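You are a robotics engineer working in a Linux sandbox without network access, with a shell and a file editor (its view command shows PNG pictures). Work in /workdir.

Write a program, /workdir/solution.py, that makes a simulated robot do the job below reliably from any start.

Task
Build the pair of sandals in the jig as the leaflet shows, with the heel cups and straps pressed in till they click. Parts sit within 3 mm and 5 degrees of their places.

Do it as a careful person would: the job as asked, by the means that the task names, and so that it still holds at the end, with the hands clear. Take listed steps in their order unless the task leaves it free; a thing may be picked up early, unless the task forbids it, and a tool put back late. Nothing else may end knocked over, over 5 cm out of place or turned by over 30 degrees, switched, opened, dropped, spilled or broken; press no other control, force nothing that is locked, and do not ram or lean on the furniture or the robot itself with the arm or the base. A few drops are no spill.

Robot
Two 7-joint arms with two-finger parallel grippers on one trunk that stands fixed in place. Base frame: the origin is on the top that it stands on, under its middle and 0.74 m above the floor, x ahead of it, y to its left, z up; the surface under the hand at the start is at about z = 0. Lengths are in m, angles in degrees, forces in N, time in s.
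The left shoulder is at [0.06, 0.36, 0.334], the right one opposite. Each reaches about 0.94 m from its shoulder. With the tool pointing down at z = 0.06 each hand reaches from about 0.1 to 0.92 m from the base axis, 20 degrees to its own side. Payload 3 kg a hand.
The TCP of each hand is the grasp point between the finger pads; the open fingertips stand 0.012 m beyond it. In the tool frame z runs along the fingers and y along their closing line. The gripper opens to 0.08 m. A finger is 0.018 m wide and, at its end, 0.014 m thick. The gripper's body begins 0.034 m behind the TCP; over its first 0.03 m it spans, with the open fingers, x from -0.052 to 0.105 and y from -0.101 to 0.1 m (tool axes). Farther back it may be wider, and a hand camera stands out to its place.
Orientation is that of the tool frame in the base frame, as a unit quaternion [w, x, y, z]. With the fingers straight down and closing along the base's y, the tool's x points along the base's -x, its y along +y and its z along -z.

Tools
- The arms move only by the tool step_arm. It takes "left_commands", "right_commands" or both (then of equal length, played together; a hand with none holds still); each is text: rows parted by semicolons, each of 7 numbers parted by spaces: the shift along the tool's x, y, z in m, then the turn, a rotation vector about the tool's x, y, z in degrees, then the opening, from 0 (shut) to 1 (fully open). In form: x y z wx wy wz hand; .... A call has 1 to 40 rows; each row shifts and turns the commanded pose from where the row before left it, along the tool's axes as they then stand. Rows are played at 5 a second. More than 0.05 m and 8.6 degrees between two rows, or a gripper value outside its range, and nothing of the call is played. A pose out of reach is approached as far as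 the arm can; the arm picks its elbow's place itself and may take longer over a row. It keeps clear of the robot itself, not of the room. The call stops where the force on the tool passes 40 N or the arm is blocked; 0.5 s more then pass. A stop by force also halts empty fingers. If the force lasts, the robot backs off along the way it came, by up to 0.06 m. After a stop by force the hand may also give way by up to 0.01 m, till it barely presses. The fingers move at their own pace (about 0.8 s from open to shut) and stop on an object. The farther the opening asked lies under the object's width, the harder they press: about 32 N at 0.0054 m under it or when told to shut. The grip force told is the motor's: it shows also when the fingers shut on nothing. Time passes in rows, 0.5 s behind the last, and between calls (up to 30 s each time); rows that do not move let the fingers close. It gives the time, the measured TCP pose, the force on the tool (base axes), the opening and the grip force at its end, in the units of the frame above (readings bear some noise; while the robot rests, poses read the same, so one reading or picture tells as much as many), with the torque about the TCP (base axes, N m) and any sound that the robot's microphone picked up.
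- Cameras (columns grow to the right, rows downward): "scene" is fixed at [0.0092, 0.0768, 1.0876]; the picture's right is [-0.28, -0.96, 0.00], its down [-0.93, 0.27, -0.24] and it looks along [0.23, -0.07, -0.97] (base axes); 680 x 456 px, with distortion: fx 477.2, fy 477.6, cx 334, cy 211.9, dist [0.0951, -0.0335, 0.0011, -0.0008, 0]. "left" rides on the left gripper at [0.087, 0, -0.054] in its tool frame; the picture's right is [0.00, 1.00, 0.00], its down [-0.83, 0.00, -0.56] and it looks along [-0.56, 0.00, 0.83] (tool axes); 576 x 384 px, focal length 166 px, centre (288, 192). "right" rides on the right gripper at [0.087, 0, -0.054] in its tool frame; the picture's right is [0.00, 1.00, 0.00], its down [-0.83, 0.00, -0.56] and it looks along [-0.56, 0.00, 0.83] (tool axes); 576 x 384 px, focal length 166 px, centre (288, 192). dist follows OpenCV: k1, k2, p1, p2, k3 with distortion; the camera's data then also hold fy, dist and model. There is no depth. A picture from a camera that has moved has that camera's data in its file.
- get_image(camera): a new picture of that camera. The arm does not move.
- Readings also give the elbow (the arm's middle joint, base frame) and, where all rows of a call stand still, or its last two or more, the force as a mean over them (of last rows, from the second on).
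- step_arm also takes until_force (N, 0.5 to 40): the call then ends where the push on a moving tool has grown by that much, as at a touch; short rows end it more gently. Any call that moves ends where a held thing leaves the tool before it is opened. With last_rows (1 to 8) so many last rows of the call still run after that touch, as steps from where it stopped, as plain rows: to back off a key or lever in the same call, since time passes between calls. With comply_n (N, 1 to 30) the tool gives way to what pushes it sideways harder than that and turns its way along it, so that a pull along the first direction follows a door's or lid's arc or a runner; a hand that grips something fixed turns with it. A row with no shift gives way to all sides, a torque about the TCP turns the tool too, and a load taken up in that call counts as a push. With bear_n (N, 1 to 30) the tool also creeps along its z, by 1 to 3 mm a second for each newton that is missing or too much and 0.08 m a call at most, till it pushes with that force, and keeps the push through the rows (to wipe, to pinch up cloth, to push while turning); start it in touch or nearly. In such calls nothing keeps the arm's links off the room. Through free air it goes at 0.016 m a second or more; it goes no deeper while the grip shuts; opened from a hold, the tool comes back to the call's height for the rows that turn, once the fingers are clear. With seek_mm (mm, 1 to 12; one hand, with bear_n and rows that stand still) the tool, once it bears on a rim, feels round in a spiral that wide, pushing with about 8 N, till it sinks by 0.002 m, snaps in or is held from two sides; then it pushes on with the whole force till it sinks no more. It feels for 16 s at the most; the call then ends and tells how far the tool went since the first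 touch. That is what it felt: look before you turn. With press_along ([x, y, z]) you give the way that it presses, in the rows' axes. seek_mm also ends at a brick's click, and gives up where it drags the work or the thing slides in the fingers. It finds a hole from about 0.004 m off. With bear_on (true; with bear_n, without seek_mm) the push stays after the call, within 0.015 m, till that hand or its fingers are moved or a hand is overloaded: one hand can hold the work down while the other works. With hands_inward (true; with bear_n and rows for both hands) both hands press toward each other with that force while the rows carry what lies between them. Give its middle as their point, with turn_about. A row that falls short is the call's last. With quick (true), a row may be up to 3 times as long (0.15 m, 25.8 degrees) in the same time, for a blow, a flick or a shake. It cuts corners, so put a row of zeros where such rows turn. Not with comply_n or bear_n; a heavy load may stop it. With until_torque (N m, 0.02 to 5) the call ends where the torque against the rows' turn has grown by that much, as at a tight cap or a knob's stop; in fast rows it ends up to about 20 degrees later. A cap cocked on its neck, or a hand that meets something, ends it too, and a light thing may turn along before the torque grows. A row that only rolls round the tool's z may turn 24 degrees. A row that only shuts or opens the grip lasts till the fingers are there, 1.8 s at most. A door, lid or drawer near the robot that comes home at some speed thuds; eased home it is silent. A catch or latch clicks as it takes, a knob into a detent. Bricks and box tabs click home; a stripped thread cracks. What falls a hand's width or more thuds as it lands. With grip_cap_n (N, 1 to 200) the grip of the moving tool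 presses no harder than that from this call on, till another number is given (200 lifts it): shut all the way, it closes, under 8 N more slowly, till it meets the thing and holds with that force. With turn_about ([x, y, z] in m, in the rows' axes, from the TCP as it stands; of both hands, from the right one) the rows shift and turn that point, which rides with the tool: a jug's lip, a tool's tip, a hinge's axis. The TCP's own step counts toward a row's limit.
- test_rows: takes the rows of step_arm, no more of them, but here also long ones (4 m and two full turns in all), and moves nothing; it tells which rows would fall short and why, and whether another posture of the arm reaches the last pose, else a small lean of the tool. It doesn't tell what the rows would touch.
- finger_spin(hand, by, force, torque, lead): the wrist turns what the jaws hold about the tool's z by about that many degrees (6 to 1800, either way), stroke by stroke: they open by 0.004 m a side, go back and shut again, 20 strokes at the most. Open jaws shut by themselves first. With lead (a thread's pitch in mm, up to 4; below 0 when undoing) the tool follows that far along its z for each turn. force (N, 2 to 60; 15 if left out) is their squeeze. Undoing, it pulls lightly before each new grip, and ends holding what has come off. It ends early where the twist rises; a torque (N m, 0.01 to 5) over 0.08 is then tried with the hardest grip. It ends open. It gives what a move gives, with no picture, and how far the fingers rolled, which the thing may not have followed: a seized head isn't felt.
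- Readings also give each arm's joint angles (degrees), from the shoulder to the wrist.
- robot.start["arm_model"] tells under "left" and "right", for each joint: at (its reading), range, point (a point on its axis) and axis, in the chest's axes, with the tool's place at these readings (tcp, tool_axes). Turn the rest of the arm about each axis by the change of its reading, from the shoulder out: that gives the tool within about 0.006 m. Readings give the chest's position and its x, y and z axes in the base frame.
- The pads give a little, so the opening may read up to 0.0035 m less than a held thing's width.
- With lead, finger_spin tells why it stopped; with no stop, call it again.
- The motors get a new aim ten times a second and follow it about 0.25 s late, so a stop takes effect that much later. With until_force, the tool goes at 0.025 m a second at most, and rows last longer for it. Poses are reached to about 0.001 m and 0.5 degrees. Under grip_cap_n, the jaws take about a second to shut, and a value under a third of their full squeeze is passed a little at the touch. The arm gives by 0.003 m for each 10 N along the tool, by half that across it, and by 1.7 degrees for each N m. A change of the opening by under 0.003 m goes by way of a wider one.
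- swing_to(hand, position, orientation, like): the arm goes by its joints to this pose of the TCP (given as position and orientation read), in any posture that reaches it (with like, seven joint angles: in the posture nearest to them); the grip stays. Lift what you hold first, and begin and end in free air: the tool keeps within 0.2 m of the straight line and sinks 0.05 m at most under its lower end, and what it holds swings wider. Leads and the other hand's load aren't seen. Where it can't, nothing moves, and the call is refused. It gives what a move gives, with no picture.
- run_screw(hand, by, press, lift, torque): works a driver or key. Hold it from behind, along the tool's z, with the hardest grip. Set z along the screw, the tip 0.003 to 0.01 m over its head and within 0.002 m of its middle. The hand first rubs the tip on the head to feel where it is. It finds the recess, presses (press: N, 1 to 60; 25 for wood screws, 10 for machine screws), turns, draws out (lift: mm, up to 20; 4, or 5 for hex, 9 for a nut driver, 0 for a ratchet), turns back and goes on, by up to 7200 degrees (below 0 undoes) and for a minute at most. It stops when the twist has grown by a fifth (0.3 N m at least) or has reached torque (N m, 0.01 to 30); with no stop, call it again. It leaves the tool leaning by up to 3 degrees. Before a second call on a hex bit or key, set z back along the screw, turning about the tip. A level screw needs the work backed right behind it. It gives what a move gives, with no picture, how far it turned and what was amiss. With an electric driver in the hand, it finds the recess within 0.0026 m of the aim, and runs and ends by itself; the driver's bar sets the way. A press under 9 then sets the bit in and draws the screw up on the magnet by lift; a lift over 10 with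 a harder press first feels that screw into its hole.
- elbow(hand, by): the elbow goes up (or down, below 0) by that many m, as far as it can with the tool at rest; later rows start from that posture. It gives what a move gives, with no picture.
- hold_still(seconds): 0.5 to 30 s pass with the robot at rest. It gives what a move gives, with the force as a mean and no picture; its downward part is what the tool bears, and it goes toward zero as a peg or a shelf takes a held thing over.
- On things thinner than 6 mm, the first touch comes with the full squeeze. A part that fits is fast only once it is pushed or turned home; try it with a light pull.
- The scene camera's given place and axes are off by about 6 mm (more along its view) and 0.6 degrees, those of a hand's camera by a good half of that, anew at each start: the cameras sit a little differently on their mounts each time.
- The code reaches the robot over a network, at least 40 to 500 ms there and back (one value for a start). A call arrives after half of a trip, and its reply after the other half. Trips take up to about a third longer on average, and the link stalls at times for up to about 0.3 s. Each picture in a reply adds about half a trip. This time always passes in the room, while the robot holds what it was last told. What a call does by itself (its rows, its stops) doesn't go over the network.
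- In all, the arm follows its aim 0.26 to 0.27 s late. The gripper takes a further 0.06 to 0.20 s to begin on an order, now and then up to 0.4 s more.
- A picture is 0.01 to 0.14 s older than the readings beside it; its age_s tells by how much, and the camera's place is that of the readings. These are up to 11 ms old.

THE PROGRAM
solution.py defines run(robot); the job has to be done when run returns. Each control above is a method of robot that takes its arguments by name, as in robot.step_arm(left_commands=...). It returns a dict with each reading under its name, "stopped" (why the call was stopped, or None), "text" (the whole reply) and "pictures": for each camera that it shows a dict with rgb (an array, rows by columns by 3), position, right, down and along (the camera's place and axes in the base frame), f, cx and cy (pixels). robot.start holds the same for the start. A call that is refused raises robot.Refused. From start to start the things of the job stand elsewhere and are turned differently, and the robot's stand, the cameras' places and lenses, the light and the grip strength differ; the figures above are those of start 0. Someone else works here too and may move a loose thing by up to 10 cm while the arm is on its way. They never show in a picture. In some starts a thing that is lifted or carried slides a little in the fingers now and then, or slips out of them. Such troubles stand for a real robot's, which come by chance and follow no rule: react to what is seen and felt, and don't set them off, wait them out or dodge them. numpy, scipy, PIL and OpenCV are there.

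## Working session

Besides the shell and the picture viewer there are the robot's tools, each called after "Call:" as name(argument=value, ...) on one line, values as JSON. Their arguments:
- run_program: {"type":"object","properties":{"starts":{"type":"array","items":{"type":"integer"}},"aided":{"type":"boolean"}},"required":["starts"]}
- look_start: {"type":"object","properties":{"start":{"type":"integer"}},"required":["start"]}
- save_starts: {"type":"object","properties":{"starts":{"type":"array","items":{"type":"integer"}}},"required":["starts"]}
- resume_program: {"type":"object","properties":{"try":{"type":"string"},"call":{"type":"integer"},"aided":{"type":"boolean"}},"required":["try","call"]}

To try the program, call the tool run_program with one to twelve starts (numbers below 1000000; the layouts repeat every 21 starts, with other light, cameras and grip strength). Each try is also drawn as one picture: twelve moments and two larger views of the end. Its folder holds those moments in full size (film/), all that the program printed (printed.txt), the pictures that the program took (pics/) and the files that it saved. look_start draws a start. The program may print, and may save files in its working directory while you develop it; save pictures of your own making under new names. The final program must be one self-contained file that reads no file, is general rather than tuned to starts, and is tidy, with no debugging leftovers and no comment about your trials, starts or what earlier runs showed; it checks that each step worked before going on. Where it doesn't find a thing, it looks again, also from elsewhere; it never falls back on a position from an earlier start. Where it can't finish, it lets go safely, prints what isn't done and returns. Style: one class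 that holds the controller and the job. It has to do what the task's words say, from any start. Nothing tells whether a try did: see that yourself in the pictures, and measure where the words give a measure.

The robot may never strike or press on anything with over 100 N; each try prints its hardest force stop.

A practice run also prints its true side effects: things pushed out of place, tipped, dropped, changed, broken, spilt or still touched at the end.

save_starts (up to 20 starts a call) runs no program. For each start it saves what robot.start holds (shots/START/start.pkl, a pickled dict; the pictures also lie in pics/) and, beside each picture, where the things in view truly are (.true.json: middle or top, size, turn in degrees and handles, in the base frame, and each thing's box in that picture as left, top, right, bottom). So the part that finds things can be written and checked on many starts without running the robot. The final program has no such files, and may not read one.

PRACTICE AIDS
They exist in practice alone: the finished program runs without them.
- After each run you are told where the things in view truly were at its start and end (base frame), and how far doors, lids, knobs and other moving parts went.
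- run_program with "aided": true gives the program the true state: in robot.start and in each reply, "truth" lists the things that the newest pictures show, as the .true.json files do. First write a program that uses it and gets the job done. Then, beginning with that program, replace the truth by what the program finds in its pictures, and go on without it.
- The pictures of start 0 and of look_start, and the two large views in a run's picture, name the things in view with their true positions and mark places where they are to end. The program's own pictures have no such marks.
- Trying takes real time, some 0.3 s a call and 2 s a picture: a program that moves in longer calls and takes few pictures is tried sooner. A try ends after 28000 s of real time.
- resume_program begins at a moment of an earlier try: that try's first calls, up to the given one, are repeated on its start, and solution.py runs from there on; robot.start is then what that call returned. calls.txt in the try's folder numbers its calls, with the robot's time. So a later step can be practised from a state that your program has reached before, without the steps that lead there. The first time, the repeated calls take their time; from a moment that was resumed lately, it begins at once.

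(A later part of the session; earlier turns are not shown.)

```bash
cd /workdir; ls; wc -l src/*; cat src/40_job.py
```

```text
dev
pics
runs
shots
solution.py
src
start0
v
   210 src/00_head.py
   282 src/10_things.py
   436 src/20_vision.py
   338 src/30_motion.py
   711 src/40_job.py
  1977 total

    # ------------------------------------------------------------ finding things

    def find_jig(self):
        """Finds the jig roughly from above, drawing the hands up and aside where they hide it."""
        for _ in range(3):
            for hand in HANDS:
                self.glide(hand, shift(-.05, .03 * SIDE[hand], .05) @ self.aim[hand], .04, until_force=15)
            if self.spot_jig([self.picture('scene')], shift(.4), (.3, .4)):
                self.bench = self.jig
                return
        raise RuntimeError('the jig is not to be seen')

    def spot_jig(self, views, around, extent):
        guesses = search_flat(views, self.jig_model, around, extent, np.arange(-30, 31, 3))
        fit = max((refine(views, self.jig_model, pose, .007, LEVEL) for pose in guesses), key=lambda fit: fit.score)
        self.note('jig', fit.score, vector_of(fit.pose))
        if fit.score > .5:
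            self.move_jig(fit.pose)
        return fit.score > .5

    def move_jig(self, pose):
        """Notes where the jig, which stands loose, now is, and with it what lies in it."""
        for part in self.in_jig():
            part.pose = pose @ inv(self.jig) @ part.pose
        self.jig = pose

    def in_jig(self):
        return [part for part in self.parts if part.known and not self.holder(part)
                and (np.abs((inv(self.jig) @ part.pose)[:2, 3]) < .1).all()]

    def check_jig(self, views):
        """Measures the jig anew in some views. Returns whether it is there."""
        self.uncover(None, views)
        x, y, _, _, _, yaw = vector_of(inv(self.bench) @ self.jig)
        fit = refine(views, self.jig_model, self.bench @ nudge([x, y, 0, 0, 0, yaw]), .005, SLIDING)
        self.note('jig check', fit.score, vector_of(inv(self.jig) @ fit.pose) * 1e3)
        if fit.score > .4:
            self.move_jig(fit.pose)
        return fit.score > .4

    def locate_jig(self, hand):
        """Looks for the jig from above with one hand."""
        self.park(OTHER[hand])
        views = []
        for _ in range(4):
            views = views[-1:] + [self.look(hand, apply(self.jig, self.jig_model.cloud[::8]), .22, views, flattest=60)]
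            if len(views) > 1 and (self.check_jig(views) or self.spot_jig(views, self.jig, (.12, .12))):
                return
        raise RuntimeError('the jig is not to be found')

    def calibrate(self):
        """Looks at the jig from all round with each hand, to learn its place and how the cameras sit and see.

        Returns the pictures of the rest of the bench that are taken on the way.
        """
        near, far = [], []
        for hand in HANDS:
            self.park(hand)
        for hand in HANDS:
            self.park(OTHER[hand])
            for taken in range(5):
                near.append(self.look(hand, apply(self.jig, self.jig_model.cloud[::8] * (.8, .8, 1)), .2,
                                      near[len(near) - taken:][-3:], flattest=50 if taken else 70))
                if len(near) == 1 and self.spot_jig(near, self.jig, (.12, .12)):
                    self.bench = self.jig
            far += self.scan(hand)
        jig, mounts, scores = fit_mounts(near + far, self.jig_model, self.jig, self.mount)
        self.note('calibrated', np.array(scores), vector_of(jig), *(vector_of(mounts[hand]) for hand in HANDS))
        if min(np.median(np.reshape(scores[:len(near)], (2, -1)), 1)) < .6:
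            raise RuntimeError('the jig could not be measured')
        self.bench, self.jig, self.mount = jig, jig, mounts
        for hand in HANDS:
            self.gains[hand] = white_balance([view for view in near if view.hand == hand], self.jig_model, jig)
        for view in far:
            view.rgb *= self.gains[view.hand]
        return far

    def scan(self, hand):
        """Pictures of a hand's half of the bench."""
        area = np.array([(a, b, .03) for a in (-.05, .05) for b in (-.07, .07)])
        return [self.look(hand, apply(self.bench @ shift(x, y * SIDE[hand]), area), .24, flattest=62)
                for x, y in ((-.19, .08), (-.16, .33), (-.12, .5), (.05, .45), (.04, .22))]

    def survey(self, part):
        """Looks over the whole bench for a part."""
        views = []
        for hand in HANDS if part.pose[1, 3] > 0 else HANDS[::-1]:
            self.park(OTHER[hand])
            views += self.scan(hand)
            if self.search(part, views):
                return
        self.look_closer(part, views)

    def look_closer(self, part, views):
        """Searches for a part from near by wherever some views show something like it."""
        self.uncover(part, views)
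        if part.kind in SOLES:
            spots = [pose[:3, 3] for pose in self.sole_guesses(part, views, .017, ALL_ROUND)]
        else:
            spots = coloured_spots(views, part.kind, self.bench)
        for spot in spots[:3]:
            hand, close = HANDS[int(spot[1] < 0)], []
            with suppress(RuntimeError):
                self.park(OTHER[hand])
                for _ in range(3):
                    close.append(self.look(hand, spot + ring(0, 0, .03, 0), .155, close, flattest=45))
            if close and self.search(part, close):
                return

    def sole_guesses(self, part, views, height, yaws):
        """Where a sole may lie level at some height."""
        return [pose for pose in search_flat(views, part.model, self.bench @ shift(z=height), (.25, .56), yaws)
                if nearest(views, pose[:3, 3]) and not self.is_taken(part, pose)]

    def uncover(self, part, views):
        """Notes in the views where other things hide a part."""
        for view in views:
            view.covers = covers(view, [other for other in self.parts if other.known and other is not part])
            view.blockers = view.fixed + self.bench_boxes(part)

    def is_taken(self, part, pose):
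        """Whether the other part of the same kind is known to be at this place."""
        other, middle = self.part(part.kind, OTHER[part.side]), shift(*part.model.middle)
        return other.known and gap(other.pose @ middle, pose @ middle)[0] < (.04 if part.kind in SOLES else .016)

    def accept(self, part, fit, least):
        """Takes a fit for a part's pose, if it is good enough."""
        self.note('fit', part.side, part.kind, fit.score, 'moved',
                  apart(part.model, fit.pose, part.pose) * 1e3, part=part, fit=fit)
        if fit.score < least or self.is_taken(part, fit.pose):
            return False
        part.pose = min(twins(part.model, fit.pose), key=lambda pose: gap(pose, part.pose)[1])
        part.known = True
        if self.holder(part):
            part.in_hand = inv(self.tool(self.holder(part))) @ part.pose
        return True

    def follow(self, part, views, spread=None, least=.52):
        """Fits a part to views, starting where it is thought to be. Returns whether it is there."""
        self.uncover(part, views)
        self.views = views
        if spread is None and self.holder(part):
            spread = spread_about(self.tool(self.holder(part)), HELD, part.pose)
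        elif spread is None:
            spread = FLAT if part.kind in SOLES else FREE
        if part.kind in SOLES:
            return self.accept(part, fit_sole(views, part.model, part.pose, spread), least)
        return self.accept(part, fit_shaped(views, part.model, part.pose[None], spread), least)

    def search(self, part, views):
        """Searches views for a part, wherever it lies on the bench. Returns whether it was found."""
        self.uncover(part, views)
        self.views = views
        if part.kind not in SOLES:
            return any(self.accept(part, fit_shaped(nearest(views, spot), part.model, any_way_up(part.model, spot),
                                                    FREE, self.bench), .48)
                       for spot in coloured_spots(views, part.kind, self.bench)[:4] if nearest(views, spot))
        fits = []
        for height, yaws, spread in ((.017, np.arange(-12, 13, 4), LEVEL), (.02, ALL_ROUND, FLAT),
                                     (.003, ALL_ROUND, FLAT), (.037, ALL_ROUND, FLAT)):
            fits += [fit_sole(nearest(views, pose[:3, 3]), part.model, pose, spread)
                     for pose in self.sole_guesses(part, views, height, yaws)]
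            fits.sort(key=lambda fit: -fit.score)
            if fits and self.accept(part, fits[0], .6):
                return True
        return any(self.accept(part, fit_leaning_sole(near, part.model, fit.pose, np.zeros(3)), .55)
                   for fit in fits[:3] if (near := nearest(views, fit.pose[:3, 3])))

    def locate(self, part):
        """Measures a part from near by, and looks for it farther off where it has gone."""
        for _ in range(2):
            if not part.known:
                self.survey(part)
            if not part.known:
                break
            holder = self.holder(part)
            hand = OTHER[holder] if holder else HANDS[int(part.pose[1, 3] < 0)]
            views = [self.picture(holder)] if holder else []
            if not holder:
                self.park(OTHER[hand])
            for _ in range(4):
                points = apply(part.pose, part.model.cloud[::6])
                views = views[-2:] + [self.look(hand, points, .155, views, flattest=20 if holder else 40)]
                if len(views) > 1:
                    if self.follow(part, views) or self.refit(part, views):
                        return
                    if not holder and self.search(part, views[-2:]):
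                        views = views[-1:]
            if holder:
                self.set_down(holder)
                raise RuntimeError('the %s could not be made out in the fingers' % part.kind)
            part.known = False
        raise RuntimeError('the %s is not to be found' % part.kind)

    def refit(self, part, views):
        """Fits a part that may have turned far where it is."""
        holder = self.holder(part)
        if part.kind in SOLES:
            about = inv(part.in_hand)[:3, 3] * (1, 1, 0) if holder else np.zeros(3)
            return self.accept(part, fit_leaning_sole(views, part.model, part.pose, about), .6)
        guesses = any_way_up(part.model, apply(part.pose, part.model.middle[None])[0])
        return self.accept(part, fit_shaped(views, part.model, guesses, FREE, None if holder else self.bench), .6)

    def holder(self, part):
        return next((hand for hand in HANDS if self.held[hand] is part), None)

    # ------------------------------------------------------------ choosing grips

    def seat(self, part):
        """Where a part belongs: soles between the jig's pins, the rest on their footbed."""
        x, y, z = SEATS[part.kind]
        base = self.jig if part.kind in SOLES else self.part('footbed', part.side).pose
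        return base @ shift(x, y * SIDE[part.side], z)

    def part(self, kind, side):
        return next(part for part in self.parts if (part.kind, part.side) == (kind, side))

    def way_gap(self, hand, tools, openings, part, alone):
        """The open hand's least clearance on its way in to each tool pose, or out of it."""
        gaps = np.where(tools[:, 2, 2] < .5, np.inf, -1)
        for back in (0, .012, BACK):
            left = gaps > 0
            if left.any():
                gaps[left] = np.minimum(gaps[left], self.hand_gap(
                    hand, tools[left] @ shift(z=-back), openings[left], part, alone=alone))
        return gaps

    def placings(self, hand, part, grips, widths):
        """For each grip (tool pose in the part's frame), the best way to bring the part home with it."""
        best = SimpleNamespace(costs=np.full(len(grips), np.inf), twins=np.zeros((len(grips), 4, 4)),
                               early=np.zeros(len(grips)), joints=np.zeros((len(grips), 7)))
        for twin in twins(part.model, np.eye(4)):
            tools, untried = self.seat(part) @ twin @ grips, np.arange(len(grips))
            for early in (0, .003, .006, .011) if part.kind in PEGGED else (0, .003, .006):
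                gaps = self.way_gap(hand, shift(z=early) @ tools[untried], widths[untried] + LOOSE, part, True)
                clear, gaps, untried = untried[gaps > .001], gaps[gaps > .001], untried[gaps <= .001]
                joints, costs = self.postures(hand, shift(z=ENTRY[part.kind] + HOVER) @ tools[clear], READY, True)
                costs += 4000 * early + 6000 * np.maximum(.004 - gaps, 0) + 40 * (1 + tools[clear, 2, 2])
                costs += 250 * np.maximum(SIDE[hand] * tools[clear, 1, 2] - .2, 0)      # in the watching hand's way
                better = costs < best.costs[clear]
                for values, new in zip(vars(best).values(), (costs[better], twin, early, joints[better])):
                    values[clear[better]] = new
        return best

    def next_grips(self, part, grip, opening, costs, margin):
        """The other hand's grips that keep clear of a grip and its way out, the cheapest first."""
        grasps, order = part.grasps, np.argsort(costs)[:np.isfinite(costs).sum()]
        between = inv(grip) @ grasps.tools[order]
        left = np.flatnonzero(norm(between[:, :3, 2] - (0, 0, 1), axis=1) > .7)
        for first, second in ((0, 0), (0, .015), (.015, 0), (0, BACK), (BACK, 0)):
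            poses, openings = shift(z=first) @ between[left] @ shift(z=-second), grasps.openings[order[left]]
            gaps = np.minimum(hand_distance(apply(poses, hand_points(openings)), opening).min(1),
                              hand_distance(apply(inv(poses), hand_points(opening)), openings).min(1))
            left = left[gaps > margin]
        return order[left]

    def tight_grasps(self, hand, part):
        """Grasps for a part in a tight spot: the regular ones, varied again and again toward more room."""
        index = np.flatnonzero((part.pose @ part.model.grasps.tools)[:, 2, 2] < -.2)
        strays = np.zeros((len(index), 6))
        for spread in .5 * .85 ** np.arange(20):
            grasps, room = varied(part.model, index, strays)
            tools = part.pose @ grasps.tools
            room = np.minimum(room, self.hand_gap(hand, tools, grasps.openings, part, alone=True))
            best = np.argsort(-room)[:250]
            reached, joints = inverse(hand, tools[best], spare=5)
            arm = np.full(len(best), -.2)
            np.maximum.at(arm, reached, self.arm_gap(hand, joints, True) if len(joints) else [])
            room = np.min([room[best], self.way_gap(hand, tools[best], grasps.openings[best], part, True),
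                           (arm - .005) / 3], 0)
            order = best[np.argsort(grasps.costs[best] * 1e-5 - np.minimum(room, .004))]
            kept = order[np.tril(index[order, None] == index[order], -1).sum(1) < 3][:50]
            if (room >= .004).sum() > 30 and spread < .3:
< truncated lines 290-437 >
...t(part), part.pose] * (count // 3)
            poses = np.array([turn('z', self.rng.uniform(0, 360)) @ way_up for way_up in ways_up])
            spots = apply(self.bench, np.c_[np.full(count, .04), self.rng.uniform(.2, .34, count) * SIDE[hand],
                                            np.full(count, BENCH[1, 1, 2])])
            poses[:, :3, 3] += spots - apply(poses, part.model.middle[None])[:, 0]
            poses[:, 2, 3] += spots[:, 2] - apply(poses, part.model.cloud)[..., 2].min(1)
            others = np.array([other.pose[:3, 3] for other in self.parts if other is not part])
            costs = 3000 * np.maximum(.1 - cKDTree(others).query(spots)[0], 0) + np.tile((0, 50, 200), count // 3)
        tools = poses @ inv(part.in_hand)
        sunk = np.maximum(.002 - self.hand_gap(hand, tools, part.width + LOOSE, part), 0) * (part.kind not in SOLES)
        joints, awkward = self.postures(hand, shift(z=.05) @ tools)
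        costs = costs + awkward + 20000 * sunk
        if not any(self.travel(hand, joints[i], False) for i in np.argsort(costs)[:3] if costs[i] < np.inf):
            raise RuntimeError('there is no room to put the %s down' % part.kind)
        self.glide(hand, shift(z=-.052) @ self.aim[hand], .003, until_force=3)
        self.release(hand)
        part.sure = False

    # ------------------------------------------------------------ building

    def measure(self, hand, part):
        """Measures a held part and what it is to go on in the same two pictures."""
        views = [self.picture(camera) for camera in HANDS]
        if not (self.follow(part, views) or self.refit(part, views)):
            self.locate(part)
            raise RuntimeError('the %s has moved in the fingers' % part.kind)
        footbed = self.part('footbed', part.side)
        if not (self.check_jig(views) if part.kind in SOLES else self.follow(footbed, views, SEATED, .5)):
            self.locate_jig(OTHER[hand])
            raise RuntimeError('the place for the %s is not where it was' % part.kind)

    def height(self, part):
        return (inv(self.seat(part)) @ part.pose)[2, 3]

    def place(self, hand, part, plan):
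        """Lines a held part up over its seat, with the other hand watching, and lowers it in."""
        watcher, entry, twin, early = OTHER[hand], ENTRY[part.kind], plan.twins[0], plan.early[0]

        def tool_at(height):
            return self.seat(part) @ shift(z=height) @ twin @ inv(part.in_hand)

        self.park(watcher)
        self.travel(hand, plan.joints[0])
        seen = [SimpleNamespace(pose=self.tool(hand) @ LENS)]
        watched = np.vstack([apply(self.seat(part) @ shift(z=up), part.model.cloud[::4])
                             for up in (.02, entry + HOVER)])
        for _ in range(3):
            seen.append(self.look(watcher, watched, .16, seen, 55, 20, .035))
            for _ in range(3):
                self.measure(hand, part)
                if self.way_gap(hand, tool_at(early)[None], np.array([part.width + LOOSE]), part, True)[0] < -.001:
                    raise RuntimeError('the %s has turned in the fingers' % part.kind)
                if apart(part.model, part.pose, self.seat(part) @ shift(z=entry + .003)) < .0009:
                    break
                self.align(hand, tool_at(entry + .003))
            if (self.thread if part.kind in PEGGED else self.lower)(hand, part, early):
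                break
            self.glide(hand, shift(z=entry + .01 - self.height(part)) @ self.aim[hand], .004, until_force=20)
        else:
            self.set_down(hand)
            raise RuntimeError('the %s does not go in' % part.kind)
        part.pressed = part.pressed or self.clicks() > part.clicks_before
        if part.kind in PEGGED and not early and not part.pressed:
            self.push(hand, part, (0, 0, -self.height(part) - .004), 15)
        self.release(hand)
        self.inspect(part, self.seat(part) @ twin)

    def sink(self, hand, part, height, force):
        """Lowers a held part till it meets something. Returns how high over its seat it then is."""
        stopped = self.glide(hand, shift(z=height - self.height(part)) @ self.aim[hand], .001, until_force=force)
        self.note('lowered', stopped, self.height(part) * 1e3, (inv(self.seat(part)) @ part.pose)[:2, 3] * 1e3, self.state[hand + '_force'], self.heard)
        return self.height(part) if stopped else height

    def lower(self, hand, part, early):
        """Lowers a sole or a cushion into its seat, gently at first. Returns whether it can be let go."""
        forces = (4, 8, 12) if part.kind in SOLES else (4,)
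        return any(self.sink(hand, part, 0, force) < max(early + .005, .0075) for force in forces)

    def thread(self, hand, part, early):
        """Lowers a part's pegs through the soles, feeling for the holes in each. Returns whether they went in."""
        x, y, _ = SEATS[part.kind]
        probes = {kind: [np.zeros(3), *ring(0, 0, .0014, 0, 6)[[0, 3, 1, 4, 2, 5]]] for kind in SOLES}
        force = 4
        while (height := self.sink(hand, part, early, force)) > early + .0025 and self.clicks() == part.clicks_before:
            kind = 'footbed' if height > PEG - .0025 else 'midsole' if height > PEG - .0095 else 'outsole'
            if not probes[kind]:
                return height < PEG - .0065
            holes = self.part(kind, part.side).pose @ shift(x, y * SIDE[part.side])
            aside = (holes[:3, 3] + probes[kind].pop(0) - part.pose[:3, 3]) * (1, 1, 0)
            self.glide(hand, shift(z=.002) @ self.aim[hand])
            self.glide(hand, shift(*np.clip(aside, -.003, .003)) @ self.aim[hand], .001, until_force=6)
            force = 7
        return True

    def inspect(self, part, seat):
        """Checks with both cameras that a part that was let go of lies in its seat, or finds how else it lies."""
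        views, left_at = [self.picture(camera) for camera in HANDS], part.pose
        part.pose = seat
        part.sure = self.follow(part, views, SEATED, .55 if part.pressed else .65)
        if not part.sure:
            part.pose = left_at
            part.sure = self.follow(part, views, FREE, .65)

    def push(self, hand, part, way, force):
        """Pushes a part home and listens for its click."""
        stopped = self.glide(hand, shift(*way) @ self.aim[hand], .001, until_force=force)
        part.pressed = part.pressed or self.clicks() > part.clicks_before
        self.note('pushed', stopped, self.height(part) * 1e3, self.state[hand + '_force'], self.heard)

    def clicks(self):
        return self.heard.count('snap') + self.heard.count('click')

    def press(self, part):
        """Presses a part that stands in its holes home, with shut fingers."""
        seat = self.seat(part)
        tools = np.array([seat @ shift(*part.model.top) @ turn('z', yaw) @ DOWN @ shift(z=-TIP)
                          for yaw in range(0, 360, 20)])
        options = []
        for hand in HANDS:
            clear = tools[self.way_gap(hand, tools, np.zeros(len(tools)), part, True) > .002]
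            joints, costs = self.postures(hand, shift(z=self.height(part) + .012) @ clear, self.joints(hand), True)
            options += [(cost, hand, posture) for cost, posture in zip(costs, joints) if cost < np.inf]
        if not options:
            raise RuntimeError('there is no room to press the %s' % part.kind)
        _, hand, posture = min(options, key=lambda option: option[0])
        self.set_fingers(hand, 0)
        if self.clearance(hand, posture[None])[0] < .005 or gap(self.tool(hand), forward(hand, posture)[0])[0] > .05:
            self.park(OTHER[hand])
        self.travel(hand, posture)
        part.sure, part.presses = False, part.presses + 1

        def standing():
            return (inv(seat) @ self.tool(hand) @ shift(z=TIP))[2, 3] - part.model.top[2]

        self.glide(hand, shift(z=-standing() - .001) @ self.aim[hand], .002, until_force=3)
        self.note('touched', standing() * 1e3)
        if part.kind in PEGGED:
            self.push(hand, part, (0, 0, -standing() - .004), 15)
            if not part.pressed and standing() < .002:
                self.push(hand, part, (0, 0, -.006), 14)
                part.pressed = part.pressed or standing() < .0005 + .0005 * part.presses
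        elif standing() > .0015:
            inward = unit((seat[:3, 3] - part.pose[:3, 3] + .015 * part.pose[:3, 2]) * (1, 1, 0))
            self.push(hand, part, .004 * inward - (0, 0, .003), 7)
        else:
            part.pressed = True
        self.note('standing', standing() * 1e3)
        self.glide(hand, shift(z=.04) @ self.aim[hand], .01)
        self.set_fingers(hand, .05)
        self.inspect(part, seat)

    def is_home(self, part):
        if not part.sure or self.holder(part):
            return False
        miss = apart(part.model, part.pose, self.seat(part))
        return miss < .004 if part.kind in SOLES else miss < .003 and part.pressed

    def is_started(self, part):
        """Whether all of a part's pegs stand in their holes, or a cushion lies at least partly in its own."""
        if part.kind not in PEGGED:
            return part.kind == 'cushion' and apart(part.model, part.pose, self.seat(part)) < .008
        tips = apply(inv(twins(part.model, self.seat(part))) @ part.pose, part.model.tips) - part.model.tips
        return ((norm(tips[..., :2], axis=-1) < .003) & (tips[..., 2] < PEG - .003)).all(1).any()

    def complete(self, part):
        """Does whatever a part needs next until it is seen to be home, or gives up for now."""
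        part.clicks_before, self.daring, stuck = self.clicks(), 0, 0
        self.refused = {hand: postures[:1] for hand, postures in self.refused.items()}
        for _ in range(16):
            try:
                for hand, other in self.held.items():
                    if other and (other is not part or stuck > 2):
                        stuck = 0
                        self.set_down(hand)
                holder = self.holder(part)
                plan = holder and self.placings(holder, part, inv(part.in_hand)[None], np.array([part.width]))
                if holder and plan.costs[0] < np.inf:
                    self.place(holder, part, plan)
                elif holder:
                    self.offer(holder, part)
                    self.locate(part)
                    self.pick(part)
                elif not part.sure or not part.known:
                    self.locate(part)
                    part.sure = True
                elif self.is_home(part):
                    return
                elif self.is_started(part) and (part.presses < 3 or part.kind in PEGGED and self.height(part) < .0035):
                    self.press(part)
                elif not self.pick(part):
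                    self.make_room(part)
            except self.troubles as trouble:
                stuck = stuck + 1 if self.holder(part) else 0
                self.recover(trouble)

    def complete_all(self, parts):
        """Takes turns at some parts till all of them are home."""
        for part in parts * 4:
            if not self.is_home(part):
                self.complete(part)
        for part in parts:
            if not self.is_home(part):
                raise RuntimeError('the %s %s would not go home' % (part.side, part.kind))

    def retry(self, action):
        """Does something that may go wrong, up to four times."""
        for _ in range(3):
            try:
                return action()
            except self.troubles as trouble:
                self.recover(trouble)
        return action()

    def recover(self, trouble):
        print('Trying again: %s.' % trouble)
        with suppress(*self.troubles):
            self.back_off()

    def back_off(self):
        """Draws the hands out of tight places."""
        for hand in sorted(HANDS, key=lambda hand: self.held[hand] is not None):
            if self.clearance(hand, self.joints(hand)[None])[0] < .01:
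                self.aim[hand] = self.tool(hand)
                if self.held[hand]:
                    self.glide(hand, shift(z=.03) @ self.aim[hand], .005, until_force=15)
                else:
                    self.release(hand)

    def prepare(self):
        """Finds the jig and as many of the parts as show at a first look."""
        self.find_jig()
        self.choose_rests()
        views = self.retry(self.calibrate)
        for seek in (self.search, self.look_closer):
            for part in sorted(self.parts, key=lambda part: part.kind == 'heel cup'):
                if not part.known:
                    with suppress(*self.troubles):
                        seek(part, views)

    def build(self):
        """Works through the leaflet: each step is done for both sandals before the next begins."""
        for kind in STEPS:
            pair = [self.part(kind, side) for side in HANDS]
            if kind not in SOLES and all(part.known for part in pair) and pair[0].pose[1, 3] < pair[1].pose[1, 3]:
                pair[0].side, pair[1].side = HANDS[::-1]
            for part in pair:
                part.sure = part.sure or part.known and kind not in PEGGED
            self.complete_all(pair)
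            print('Both %ss are in place.' % kind)

    def check_pair(self):
        """Looks both sandals over once more, and sets right what has moved."""
        for side in HANDS:
            footbed, views = self.part('footbed', side), []
            self.park(OTHER[side])
            for _ in range(3):
                views.append(self.look(side, apply(footbed.pose, footbed.model.cloud[::6]), .17, views, flattest=50))
            self.follow(footbed, views, SEATED, .5)
            fitted = [self.part(kind, side) for kind in STEPS if kind not in SOLES]
            for part in fitted:
                part.sure = self.follow(part, views, STEADY, .45)
                part.pressed = part.pressed and self.height(part) < .001
            self.complete_all(fitted)

    def clear_hands(self):
        """Puts down what is still held, and takes both arms away from the work."""
        for hand in HANDS:
            try:
                if self.held[hand]:
                    self.retry(lambda: self.held[hand] and self.set_down(hand))
                self.retry(lambda: self.park(hand))
            except self.troubles as trouble:
                print('The %s hand is not clear: %s.' % (hand, trouble))

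    def run(self):
        try:
            self.prepare()
            self.build()
            self.retry(self.check_pair)
            print('Both sandals are built.')
        except self.troubles as trouble:
            undone = ['%s %s' % (part.side, part.kind) for part in self.parts if not self.is_home(part)]
            print('Stopped: %s.' % trouble)
            print('Not done: %s.' % (', '.join(undone) or 'the last check'))
        if self.jig is not None:
            self.clear_hands()


def run(robot):
    SandalMaker(robot).run()
```

```bash
cd /workdir; cat src/20_vision.py
```

```text
# ---------------------------------------------------------------- pictures

def make_view(picture, blockers=(), hand=None):
    """A picture with its camera's pose as given, and the boxes (pose, corners) that may hide things in it."""
    given = frames(np.array(picture['position']), np.array(picture['down']), np.array(picture['along']))
    given[:3, :3] = Rotation.from_matrix(given[:3, :3]).as_matrix()
    return SimpleNamespace(
        covers=np.full(picture['rgb'].shape[:2], np.inf, np.float32),
        rgb=cv2.GaussianBlur(picture['rgb'].astype(np.float32), (0, 0), .5), given=given, pose=given, hand=hand,
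        focal=picture['f'], centre=np.array([picture['cx'], picture['cy']]) - .5, blockers=list(blockers),
        fixed=list(blockers),
        bend=np.array(picture.get('dist', (0, 0)))[:2], size=np.array(picture['rgb'].shape[1::-1]), masks={})


def in_camera(view, points):
    return (points - view.pose[:3, 3]) @ view.pose[:3, :3]


def project(view, points):
    local = in_camera(view, points)
    flat = local[..., :2] / np.maximum(local[..., 2:], 1e-3)
    if view.bend.any():
        square = np.minimum((flat ** 2).sum(-1, keepdims=True), 1)
        flat = flat * (1 + view.bend[0] * square + view.bend[1] * square ** 2)
    return view.centre + view.focal * flat


def hidden(view, points, margin=2):
    """Which points lie outside the picture or behind something known."""
    pixels = project(view, points)
    unseen = ((pixels < margin) | (pixels > view.size - 1 - margin)).any(-1)
    for pose, boxes in view.blockers:
        back = inv(pose)
        eye = apply(back, view.pose[None, :3, 3])[0]
        slow = np.float32(1 / (apply(back, points) - eye + 1e-9))[..., None, :]
        low, high = np.float32(boxes[:, 0] - eye) * slow, np.float32(boxes[:, 1] - eye) * slow
        enter, leave = np.minimum(low, high).max(-1), np.maximum(low, high).min(-1)
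        unseen |= ((enter < leave) & (enter < 1) & (enter > 0)).any(-1)
    return unseen


def sample(image, pixels, smooth=cv2.INTER_LINEAR):
    count = pixels.size // 2
    padded = np.zeros((count // 256 + 1, 256, 2), np.float32)
    padded.reshape(-1, 2)[:count] = pixels.reshape(-1, 2)
    values = cv2.remap(image, padded, None, smooth, borderMode=cv2.BORDER_REPLICATE)
    return values.reshape((-1,) + image.shape[2:])[:count].reshape(pixels.shape[:-1] + image.shape[2:])


def silhouette(view, pose, solids, scale=1):
    """The pixels that swept solids cover."""
    mask = np.zeros(view.size[::-1] * scale, np.uint8)
    for solid in solids:
        points = apply(pose, solid)
        if in_camera(view, points)[..., 2].min() > .01:
            corners = np.round(((project(view, points) + .5) * scale - .5) * 8).astype(np.int32)
            for pair in np.concatenate([corners[:-1], corners[1:]], 1):
                cv2.fillConvexPoly(mask, cv2.convexHull(pair), 1, shift=3)
    return mask


def covers(view, parts):
    """For each pixel, the distance beyond which these parts hide what lies there."""
    depth = np.full(view.size[::-1], np.inf, np.float32)
    for part in parts:
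        mask = cv2.dilate(silhouette(view, part.pose, part.model.solids + part.model.posts), np.ones((5, 5))) > 0
        depth[mask] = np.minimum(depth[mask], in_camera(view, apply(part.pose, part.model.middle[None]))[0, 2])
    return depth


def unseen(view, points):
    return hidden(view, points) | (in_camera(view, points)[..., 2]
                                   > sample(view.covers, project(view, points), cv2.INTER_NEAREST))


# ---------------------------------------------------------------- fitting outlines

# How far a fit may be expected to shift and turn a pose.
FREE = np.diag([.01, .01, .01, .3, .3, .3])
FLAT = np.diag([.01, .01, .005, .02, .02, .3])
LEVEL = np.diag([.01, .01, .001, .001, .001, .1])
SLIDING = np.diag([.004, .004, .0003, .0005, .0005, .03])
STEADY = np.diag([.002, .002, .0007, .01, .01, .04])
SEATED = np.diag([.001, .001, .0005, .004, .004, .01])
HELD = np.diag([.003, .001, .003, .02, .1, .03])      # in the tool's axes


def outline(view, model, pose):
    """The model's points that show on its outline: their indices, places, pixels and outward normals."""
    facing = (model.faces * (apply(inv(pose), view.pose[None, :3, 3]) - model.points)[:, None]).sum(-1)
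    index = np.flatnonzero(facing[:, 0] * facing[:, 1] < 0)
    points = apply(pose, model.points[index])
    pixels = project(view, points)
    way, outward = (project(view, points + 1e-4 * step @ pose[:3, :3].T) - pixels
                    for step in (model.tangents[index], model.faces[index].sum(1)))
    normals = unit(way)[:, ::-1] * (1, -1)
    normals *= np.sign((normals * outward).sum(1, keepdims=True))
    shown = ~unseen(view, points)
    if model.solids:
        beside = pixels[:, None] + normals[:, None] * np.array([[.6], [1.5], [2.5]])
        mask = silhouette(view, pose, model.solids + model.posts, 3)
        shown &= ~sample(mask, beside * 3 + 1, cv2.INTER_NEAREST).any(1)
    lengths = np.minimum(norm(way, axis=1) * model.spacing / 1e-4, 2)
    return index[shown], points[shown], pixels[shown], normals[shown], lengths[shown]


def edge_terms(view, model, pose, reach):
    """How far (pixels) the picture's edges lie from a model's outline, looking so many metres to each side."""
    index, points, pixels, normals, lengths = outline(view, model, pose)
    local = in_camera(view, points)
    reaches = np.clip(reach * view.focal / local[:, 2], 1.5, 14)
    offsets = np.linspace(-1, 1, 29) * reaches[:, None]
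    inner, outer = (sample(view.rgb, pixels[:, None] + (offsets + side)[..., None] * normals[:, None], cv2.INTER_CUBIC)
                    for side in (-.6, .6))
    fall = inner - outer
    tinted = np.maximum((fall * model.tints[index, None]).sum(-1), 0)
    strength = tinted if reach > .002 else np.sqrt(np.minimum(tinted * 4, norm(fall, axis=-1)) * norm(fall, axis=-1))
    rows = np.arange(len(index))
    peak = np.clip((strength * np.exp(-.5 * (offsets / reaches[:, None]) ** 2)).argmax(1), 1, 27)
    for _ in range(3):
        peak = np.clip(peak + np.argmax([strength[rows, peak + i] for i in (-1, 0, 1)], 0) - 1, 1, 27)
    before, best, after = (strength[rows, peak + i] for i in (-1, 0, 1))
    between = np.clip(.5 * (before - after) / np.minimum(before - 2 * best + after, -1e-6), -1, 1)
    clarity = np.clip(best / (2 + .03 * inner[rows, peak].mean(1)) - .5, 0, 1) * (best >= np.maximum(before, after))
    slopes = np.c_[normals, -(normals * local[:, :2]).sum(1) / local[:, 2]] * view.focal / local[:, 2:]
    turned = slopes @ view.pose[:3, :3].T
    return SimpleNamespace(
        offsets=offsets[rows, peak] + between * reaches / 14, weights=clarity * lengths, lengths=lengths,
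        scales=reaches / 4, by_camera=-np.c_[slopes, np.cross(local, slopes)],
        by_pose=np.c_[turned, np.cross(points - pose[:3, 3], turned)])


def robust_step(slopes, terms, spread, strayed):
    """The step that best explains the offsets; the unknowns are expected within a spread."""
    step, prior = np.zeros(len(spread)), inv(spread @ spread.T)
    for loosened in (2, 1.4, 1, 1):
        weights = terms.weights / (1 + ((terms.offsets - slopes @ step) / terms.scales / loosened) ** 2) ** 2
        weighted = slopes.T * weights / terms.scales ** 2 / 8
        step = np.linalg.solve(weighted @ slopes + prior, weighted @ terms.offsets - prior @ strayed)
    return step


def spread_about(frame, spread, pose):
    """A spread that is given along and about a frame's axes, as shifts and turns of a pose."""
    axes = frame[:3, :3]
    return np.block([[axes, np.cross(axes.T, pose[:3, 3] - frame[:3, 3]).T], [0 * axes, axes]]) @ spread


def moved(poses, steps):
    """Poses shifted, and turned about their own origins, in the room's axes."""
    poses = poses.copy()
    poses[..., :3, :3] = Rotation.from_rotvec(steps[..., 3:6]).as_matrix() @ poses[..., :3, :3]
    poses[..., :3, 3] += steps[..., :3]
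    return poses


def agreement(terms):
    """The share of an outline that lies on clear edges."""
    return (terms.weights * np.exp(-(terms.offsets / terms.scales / 2.2) ** 2)).sum() / (terms.lengths.sum() + 5)


def refine(views, model, pose, reach, spread):
    """Fits a thing's outline to the edges in some views, from coarse to fine."""
    strayed = np.zeros(6)
    for near in np.repeat(np.geomspace(reach, .001, 2 + int(reach / .002)), 2):
        terms = joined([edge_terms(view, model, pose, near) for view in views])
        step = robust_step(terms.by_pose, terms, spread, strayed)
        pose, strayed = moved(pose, step), strayed + step
    return SimpleNamespace(pose=pose, score=agreement(terms))


def fit_mounts(views, model, jig, mounts):
    """Fits the jig's pose and the way the cameras sit on the hands to views of the jig."""
    spread = np.diag([.02, .02, .002, .001, .001, .1] + 2 * [.003, .003, .005, .006, .006, .006])
    strayed = np.r_[0, 0, vector_of(jig)[2:5], 0, np.concatenate([vector_of(mounts[hand]) for hand in HANDS])]
    for reach in np.repeat(np.geomspace(.009, .001, 6), 2):
        terms = [edge_terms(view, model, jig, reach) for view in views]
        slopes = np.vstack([np.hstack([term.by_pose] + [term.by_camera * (view.hand == hand) for hand in HANDS])
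                            for view, term in zip(views, terms)])
        step = robust_step(slopes, joined(terms), spread, strayed)
        jig, strayed = moved(jig, step), strayed + step
        mounts = {hand: mounts[hand] @ nudge(part) for hand, part in zip(HANDS, step[6:].reshape(2, 6))}
        for view in views:
            view.pose = view.given @ mounts[view.hand]
    return jig, mounts, [agreement(term) for term in terms]


def white_balance(views, model, jig):
    """The gains that take the colour cast out of one camera's views of the empty jig."""
    points = apply(jig, model.inside)
    colours = np.vstack([sample(view.rgb, project(view, points))[~hidden(view, points)] for view in views]) + 1
    return np.median(PRINT_COLOUR / colours * colours.mean(1, keepdims=True), 0) / PRINT_COLOUR.mean()


# ---------------------------------------------------------------- searching

def colour_mask(view, kind):
    """The pixels that have a kind's colour, as against the wood in the same picture."""
    def near(mask, reach, least=1):
        mask = cv2.morphologyEx(np.uint8(mask), cv2.MORPH_OPEN, np.ones((least, least)))
        return cv2.dilate(mask, np.ones((2 * reach + 1, 2 * reach + 1))) > 0

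    if not view.masks:
        red, green, blue = np.moveaxis(np.log(cv2.GaussianBlur(view.rgb, (0, 0), .6) + 6), -1, 0)
        wooden = red - blue >= min(.2, np.percentile(red - blue, 90))
        redness, yellowness, light = (shade - np.median(shade[wooden])
                                      for shade in (red + .55 * blue - 1.55 * green, green - blue, green))
        scarlet = near(redness > .58, 3, 2)
        bluish = (blue - red > .17) & (blue - green > .09) & (green - red > .03)
        lit = bluish & (np.exp(blue) - np.exp(red) > 12)
        navy = lit | bluish & (blue - red > .27) & (blue - green > .16) & near(lit, 20, 2)
        found = {'outsole': (light < -.7) & (red - blue < .25),
                 'midsole': (light > -.2) & (red - blue < .28) & (red - green > -.03),
                 'footbed': (light > -.7) & (red - blue > .4) & (yellowness < .6),
                 'cushion': (yellowness > .6) & (light > -1.2) & (redness < 0),
                 'heel cup': (redness > .1) & ~scarlet & (red - blue > .25),
                 'instep strap': (redness > .38) & scarlet,
                 'toe strap': navy | near(navy, 3, 2) & (light < -.6) & (red - blue < .15)}
        for name, mask in found.items():
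            view.masks[name] = cv2.medianBlur(cv2.morphologyEx(np.uint8(mask), cv2.MORPH_CLOSE, np.ones((3, 3))), 3) > 0
    return view.masks[kind]


def at_depth(view, pixels, depth):
    """The points behind pixels of a hand's camera."""
    rays = np.concatenate([(pixels - view.centre) / view.focal, np.ones(pixels.shape[:-1] + (1,))], -1)
    return rays * np.asarray(depth)[..., None] @ view.pose[:3, :3].T + view.pose[:3, 3]


def patch(view, kind, middle, radius):
    """What a view shows of a kind's colour round a point, and where it can't tell."""
    grid = np.stack(np.meshgrid(*map(np.arange, view.size)), -1)
    depth, sight = in_camera(view, middle)[2], middle - view.pose[:3, 3]
    points = at_depth(view, grid[::2, ::2] + .5, depth - .004)
    inside = unit(points - view.pose[:3, 3]) @ unit(sight) > math.cos(math.atan2(radius, norm(sight)))
    blind = hidden(SimpleNamespace(**vars(view) | {'blockers': []}), points)
    blind[inside] = unseen(view, points[inside])
    inside, blind = (np.repeat(np.repeat(coarse, 2, 0), 2, 1) for coarse in (inside, blind))
    mask = colour_mask(view, kind) & inside & ~np.isfinite(view.covers)
    nearest = ndimage.distance_transform_edt(~(mask | blind), return_distances=False, return_indices=True)
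    spots = grid[mask]
    return SimpleNamespace(view=view, mask=mask, blind=blind & ~mask, scale=depth / view.focal,
                           spots=np.float32(spots[np.random.default_rng(0).permutation(len(spots))[:48]]),
                           pull=np.float32(np.stack(nearest[::-1], -1) - grid))


def pulled(patches, model, poses, scale):
    """Moves many guessed poses a step nearer to the coloured pixels. Returns them, and how badly each fitted."""
    middles = poses @ shift(*model.middle)
    points = np.float32(apply(poses, model.body))
    levers = points - np.float32(middles[:, None, :3, 3])
    matrix, vector, misfit = np.diag([.03] * 3 + [2e-5] * 3), 0, 0
    for area in patches:
        pixels = np.float32(project(area.view, points))
        misses = sample(area.pull, pixels, cv2.INTER_NEAREST) * area.scale
        pairs = [(levers, misses, 1 / points.shape[1])]
        if len(area.spots):
            nearest = ((pixels ** 2).sum(-1)[..., None] - 2 * pixels @ area.spots.T).argmin(1)[..., None]
            misses = (area.spots - np.take_along_axis(pixels, nearest, 1)) * area.scale
            misses *= np.maximum(1 - .002 / (norm(misses, axis=-1, keepdims=True) + 1e-9), 0)
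            pairs.append((np.take_along_axis(levers, nearest, 1), misses, .6 / len(area.spots)))
        sight = unit(in_camera(area.view, middles[:, :3, 3].mean(0)))
        axes = (np.eye(3)[:2] - np.outer(sight[:2] / sight[2], (0, 0, 1))) @ area.view.pose[:3, :3].T
        for lever, miss, share in pairs:
            square = (miss ** 2).sum(-1) / scale ** 2
            misfit += share * (square / (1 + square)).sum(1)
            weights = share * np.where(square > 1e-3, 1 / (1 + square) ** 1.5, .1)
            for axis, part in zip(np.float32(axes), np.moveaxis(miss, -1, 0)):
                slopes = np.concatenate([np.broadcast_to(axis, lever.shape), np.cross(lever, axis)], -1)
                weighted = np.swapaxes(slopes * weights[..., None], 1, 2)
                matrix, vector = matrix + weighted @ slopes, vector + weighted @ part[..., None]
    return moved(middles, np.linalg.solve(matrix, vector)[..., 0]) @ shift(*-model.middle), misfit


def overlap(patches, model, pose):
    """How well a pose's silhouettes match the coloured pixels in and next to them."""
    both = either = 0
    for area in patches:
        shape = silhouette(area.view, pose, model.solids)
        near = cv2.dilate(shape, np.ones((1 + 2 * round(.008 / area.scale),) * 2)) > 0
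        shape = (shape > 0) & ~area.blind
        both += (shape & area.mask).sum() * area.scale ** 2
        either += (shape | area.mask & near).sum() * area.scale ** 2
    return both / (either + 5e-5)


def twins(model, pose):
    """The poses in which a part looks the same."""
    return np.array([pose @ turn('z', yaw) for yaw in range(0, 360, SYMMETRY.get(model.kind, 360))])


def apart(model, a, b):
    """How far a part's points lie apart between two poses."""
    points = np.array([(0, 0, -.008), (0, 0, .016)]) if model.kind == 'cushion' else model.cloud
    return norm(apply(twins(model, b), points) - apply(a, points), axis=-1).max(1).min()


def nearest(views, point):
    """The views that show a point best: from near by and from above."""
    sharpness = [(view.pose[2, 3] - point[2]) / norm(view.pose[:3, 3] - point) ** 3 * ~hidden(view, point[None], 12)[0]
                 for view in views]
    return [views[i] for i in np.argsort(sharpness)[:-4:-1] if sharpness[i] > max(2, .15 * max(sharpness))]


def unrest(model, poses, bench):
    """How far, from 0 to 1, poses are from lying on the bench: sunk into it or floating over it."""
    if bench is None:
        return 0
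    gaps = room_distance(apply(inv(bench) @ poses, np.vstack([model.body, model.tips])))
    sunk = np.maximum(-gaps[..., :len(model.body)].min(-1), -apply(inv(bench) @ poses, model.cloud)[..., 2].min(-1))
    return np.clip((np.maximum(sunk, gaps.min(-1)) - .002) / .008, 0, 1)


def fit_sole(views, model, pose, spread, reaches=(.007, .003)):
    """The pose of a sole that best fits its edges and its colour."""
    fits = [refine(views, model, pose, reach, spread) for reach in reaches]
    for fit in fits:
        points = apply(fit.pose, model.inside)
        coloured = np.concatenate([sample(np.uint8(colour_mask(view, model.kind)), project(view, points),
                                          cv2.INTER_NEAREST)[~unseen(view, points)] for view in views])
        fit.score *= min(1, .3 + (coloured.sum() + 2) / (len(coloured) + 3))
    return max(fits, key=lambda fit: fit.score)


def fit_leaning_sole(views, model, pose, about):
    """The same for a sole that may lean any way about a point."""
    for lean in (14, 7):
        leans = [turn('x', lean * a) @ turn('y', lean * b) for a, b in ((0, 0), (1, 0), (-1, 0), (0, 1), (0, -1))]
        fit = max((fit_sole(views, model, pose @ shift(*about) @ leaning @ shift(*-about), FREE, [.001 * lean])
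                   for leaning in leans), key=lambda fit: fit.score)
        pose = fit.pose
    return fit


def fit_shaped(views, model, guesses, spread, bench=None):
    """The pose of a small part that best fits its colour and its edges, starting from one guess or from many."""
    patches = [patch(view, model.kind, apply(guesses, model.middle[None]).mean((0, 1)), .07) for view in views]
    over = shift(*model.middle) @ turn('x', 180) @ shift(*-model.middle)
    if len(guesses) > 1:
        for scale, rounds, keep in ((.012, 3, 130), (.007, 5, 30), (.004, 9, 60)):
            guesses = np.concatenate([guesses, guesses @ over]) if len(guesses) <= 30 else guesses
            for _ in range(rounds):
                guesses, misfit = pulled(patches, model, guesses, scale)
            guesses = guesses[np.argsort(misfit + .08 * unrest(model, guesses, bench))[:keep]]
    distinct = []
    for pose in guesses:
        pose = pose @ over if model.kind == 'cushion' and pose[2, 2] < 0 else pose
        if len(distinct) < 7 and all(apart(model, pose, other) > .018 for other in distinct):
            distinct.append(pose)
    fits = [refine(views, model, pose, .005, spread) for pose in distinct]
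    if model.kind == 'cushion' and spread is FREE:
        level = shift(*(distinct[0] @ shift(*model.middle))[:3, 3] - model.middle)
        fits.append(refine(views, model, level, .005, FLAT))
    for fit in fits:
        fit.score = (fit.score + overlap(patches, model, fit.pose)) / 2
    best = max(fits, key=lambda fit: fit.score - .1 * unrest(model, fit.pose, bench) + .04 * (fit.pose[2, 2] > .999))
    if len(guesses) > 1:
        return fit_shaped(views, model, best.pose[None], spread)
    return best if spread is SEATED or spread is STEADY or len(views) < 2 else improved(views, model, best)


def improved(views, model, fit):
    """A clearly better fit than a middling one, where turning the part some way leads to one."""
    for _ in range(3):
        if not .35 < fit.score < .72 or model.kind not in PEGGED:
            break
        patches = [patch(view, model.kind, apply(fit.pose, model.middle[None])[0], .07) for view in views]
        trials = [refine(views, model, fit.pose @ shift(*model.middle) @ turn(axis, angle) @ shift(*-model.middle),
                         .005, FREE) for axis, angle in zip('xxyyzzzz', (14, -14, 14, -14, 14, -14, 28, -28))]
        for trial in trials:
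            trial.score = (trial.score + overlap(patches, model, trial.pose)) / 2
        best = max(trials, key=lambda trial: trial.score)
        if best.score < fit.score + .06:
            break
        fit = best
    return fit


def any_way_up(model, middle):
    """Poses of a part turned every way about a point."""
    poses = np.tile(shift(*middle), (60 if model.kind == 'cushion' else 600, 1, 1))
    poses[:, :3, :3] = Rotation.random(len(poses), random_state=1).as_matrix()
    return poses @ shift(*-model.middle)


def coloured_spots(views, kind, bench):
    """Places on the bench where the views show a patch of a kind's colour, the surest first."""
    spots = []
    for view in views:
        mask = colour_mask(view, kind) & np.isinf(view.covers)
        _, _, stats, middles = cv2.connectedComponentsWithStats(np.uint8(mask))
        rays = at_depth(view, middles[1:], 1) - view.pose[:3, 3]
        depths = (view.pose[2, 3] - .033) / np.maximum(-rays[:, 2], 1e-3)
        areas = stats[1:, cv2.CC_STAT_AREA] * (depths / view.focal) ** 2
        points = view.pose[:3, 3] + rays * depths[:, None]
        spots += list(points[(areas > 1e-4) & (areas < 6e-3) & (stats[1:, cv2.CC_STAT_AREA] > 15) & (points[:, 0] > 0)
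                             & (room_distance(apply(inv(bench), points)) > -.01)])
    spots = np.reshape(spots, (-1, 3))
    alike = norm(spots[:, None] - spots, axis=-1) < .03
    looks = sum(~unseen(view, spots) for view in views)
    order = np.argsort(-np.minimum(alike.sum(1), looks + 1) / (looks + 1.5))
    return thinned((alike @ spots / alike.sum(1, keepdims=True))[order], .025)


def search_flat(views, model, frame, extent, yaws):
    """Likely poses of a flat thing that lies level round a frame: where its outline meets the most edges."""
    cell, height = .003, model.outline[0, 2]
    rim = int(norm(model.outline[:, :2], axis=1).max() / cell) + 2
    axes = [np.arange(-half - rim * cell, half + rim * cell, cell) for half in extent]
    plane = np.stack(np.meshgrid(*axes, height), -1)[:, :, 0]
    points, scores = apply(frame, plane), 0
    on_top = model.points[:, 2] > height - 1e-4
    shades = [cv2.GaussianBlur(np.log(sample(view.rgb, project(view, points)) + 10), (0, 0), .8) for view in views]
    shown = np.array([cv2.erode(cv2.resize(np.uint8(~unseen(view, points[1::3, 1::3])), plane.shape[1::-1]),
                                np.ones((3, 3))) for view in views])
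    shown = shown * np.array([norm(points - view.pose[:3, 3], axis=-1) ** -4 for view in views])
    for tint in np.unique(model.tints, axis=0):
        down, right = np.gradient(np.array(shades) @ tint, axis=(1, 2))
        slopes = shown * (right + 1j * down) / (np.hypot(right, down) + .025)
        edges = np.complex64(slopes.sum(0) / (shown.sum(0) + 1e-3))
        alike = on_top & (model.tints == tint).all(1)
        stencils = np.zeros((len(yaws), 2 * rim + 1, 2 * rim + 1), np.complex64)
        for stencil, spin in zip(stencils, np.exp(1j * np.radians(yaws))):
            places = np.round(spin * (model.points[alike] @ (1, 1j, 0)) / cell) + rim * (1 + 1j)
            inward = -spin * (unit(model.faces[alike].sum(1)[:, :2]) @ (1, 1j))
            np.add.at(stencil, (places.imag.astype(int), places.real.astype(int)), inward)
        scores = scores + np.array([signal.correlate(edges, stencil, 'valid', 'fft').real for stencil in stencils])
    best, guesses = scores.max(0), []
    for _ in range(4):
        row, column = np.unravel_index(best.argmax(), best.shape)
        yaw = yaws[scores[:, row, column].argmax()]
        guesses.append(frame @ shift(*plane[row + rim, column + rim, :2]) @ turn('z', yaw))
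        best[max(row - 8, 0):row + 9, max(column - 8, 0):column + 9] = -np.inf
    return np.array(guesses)
```

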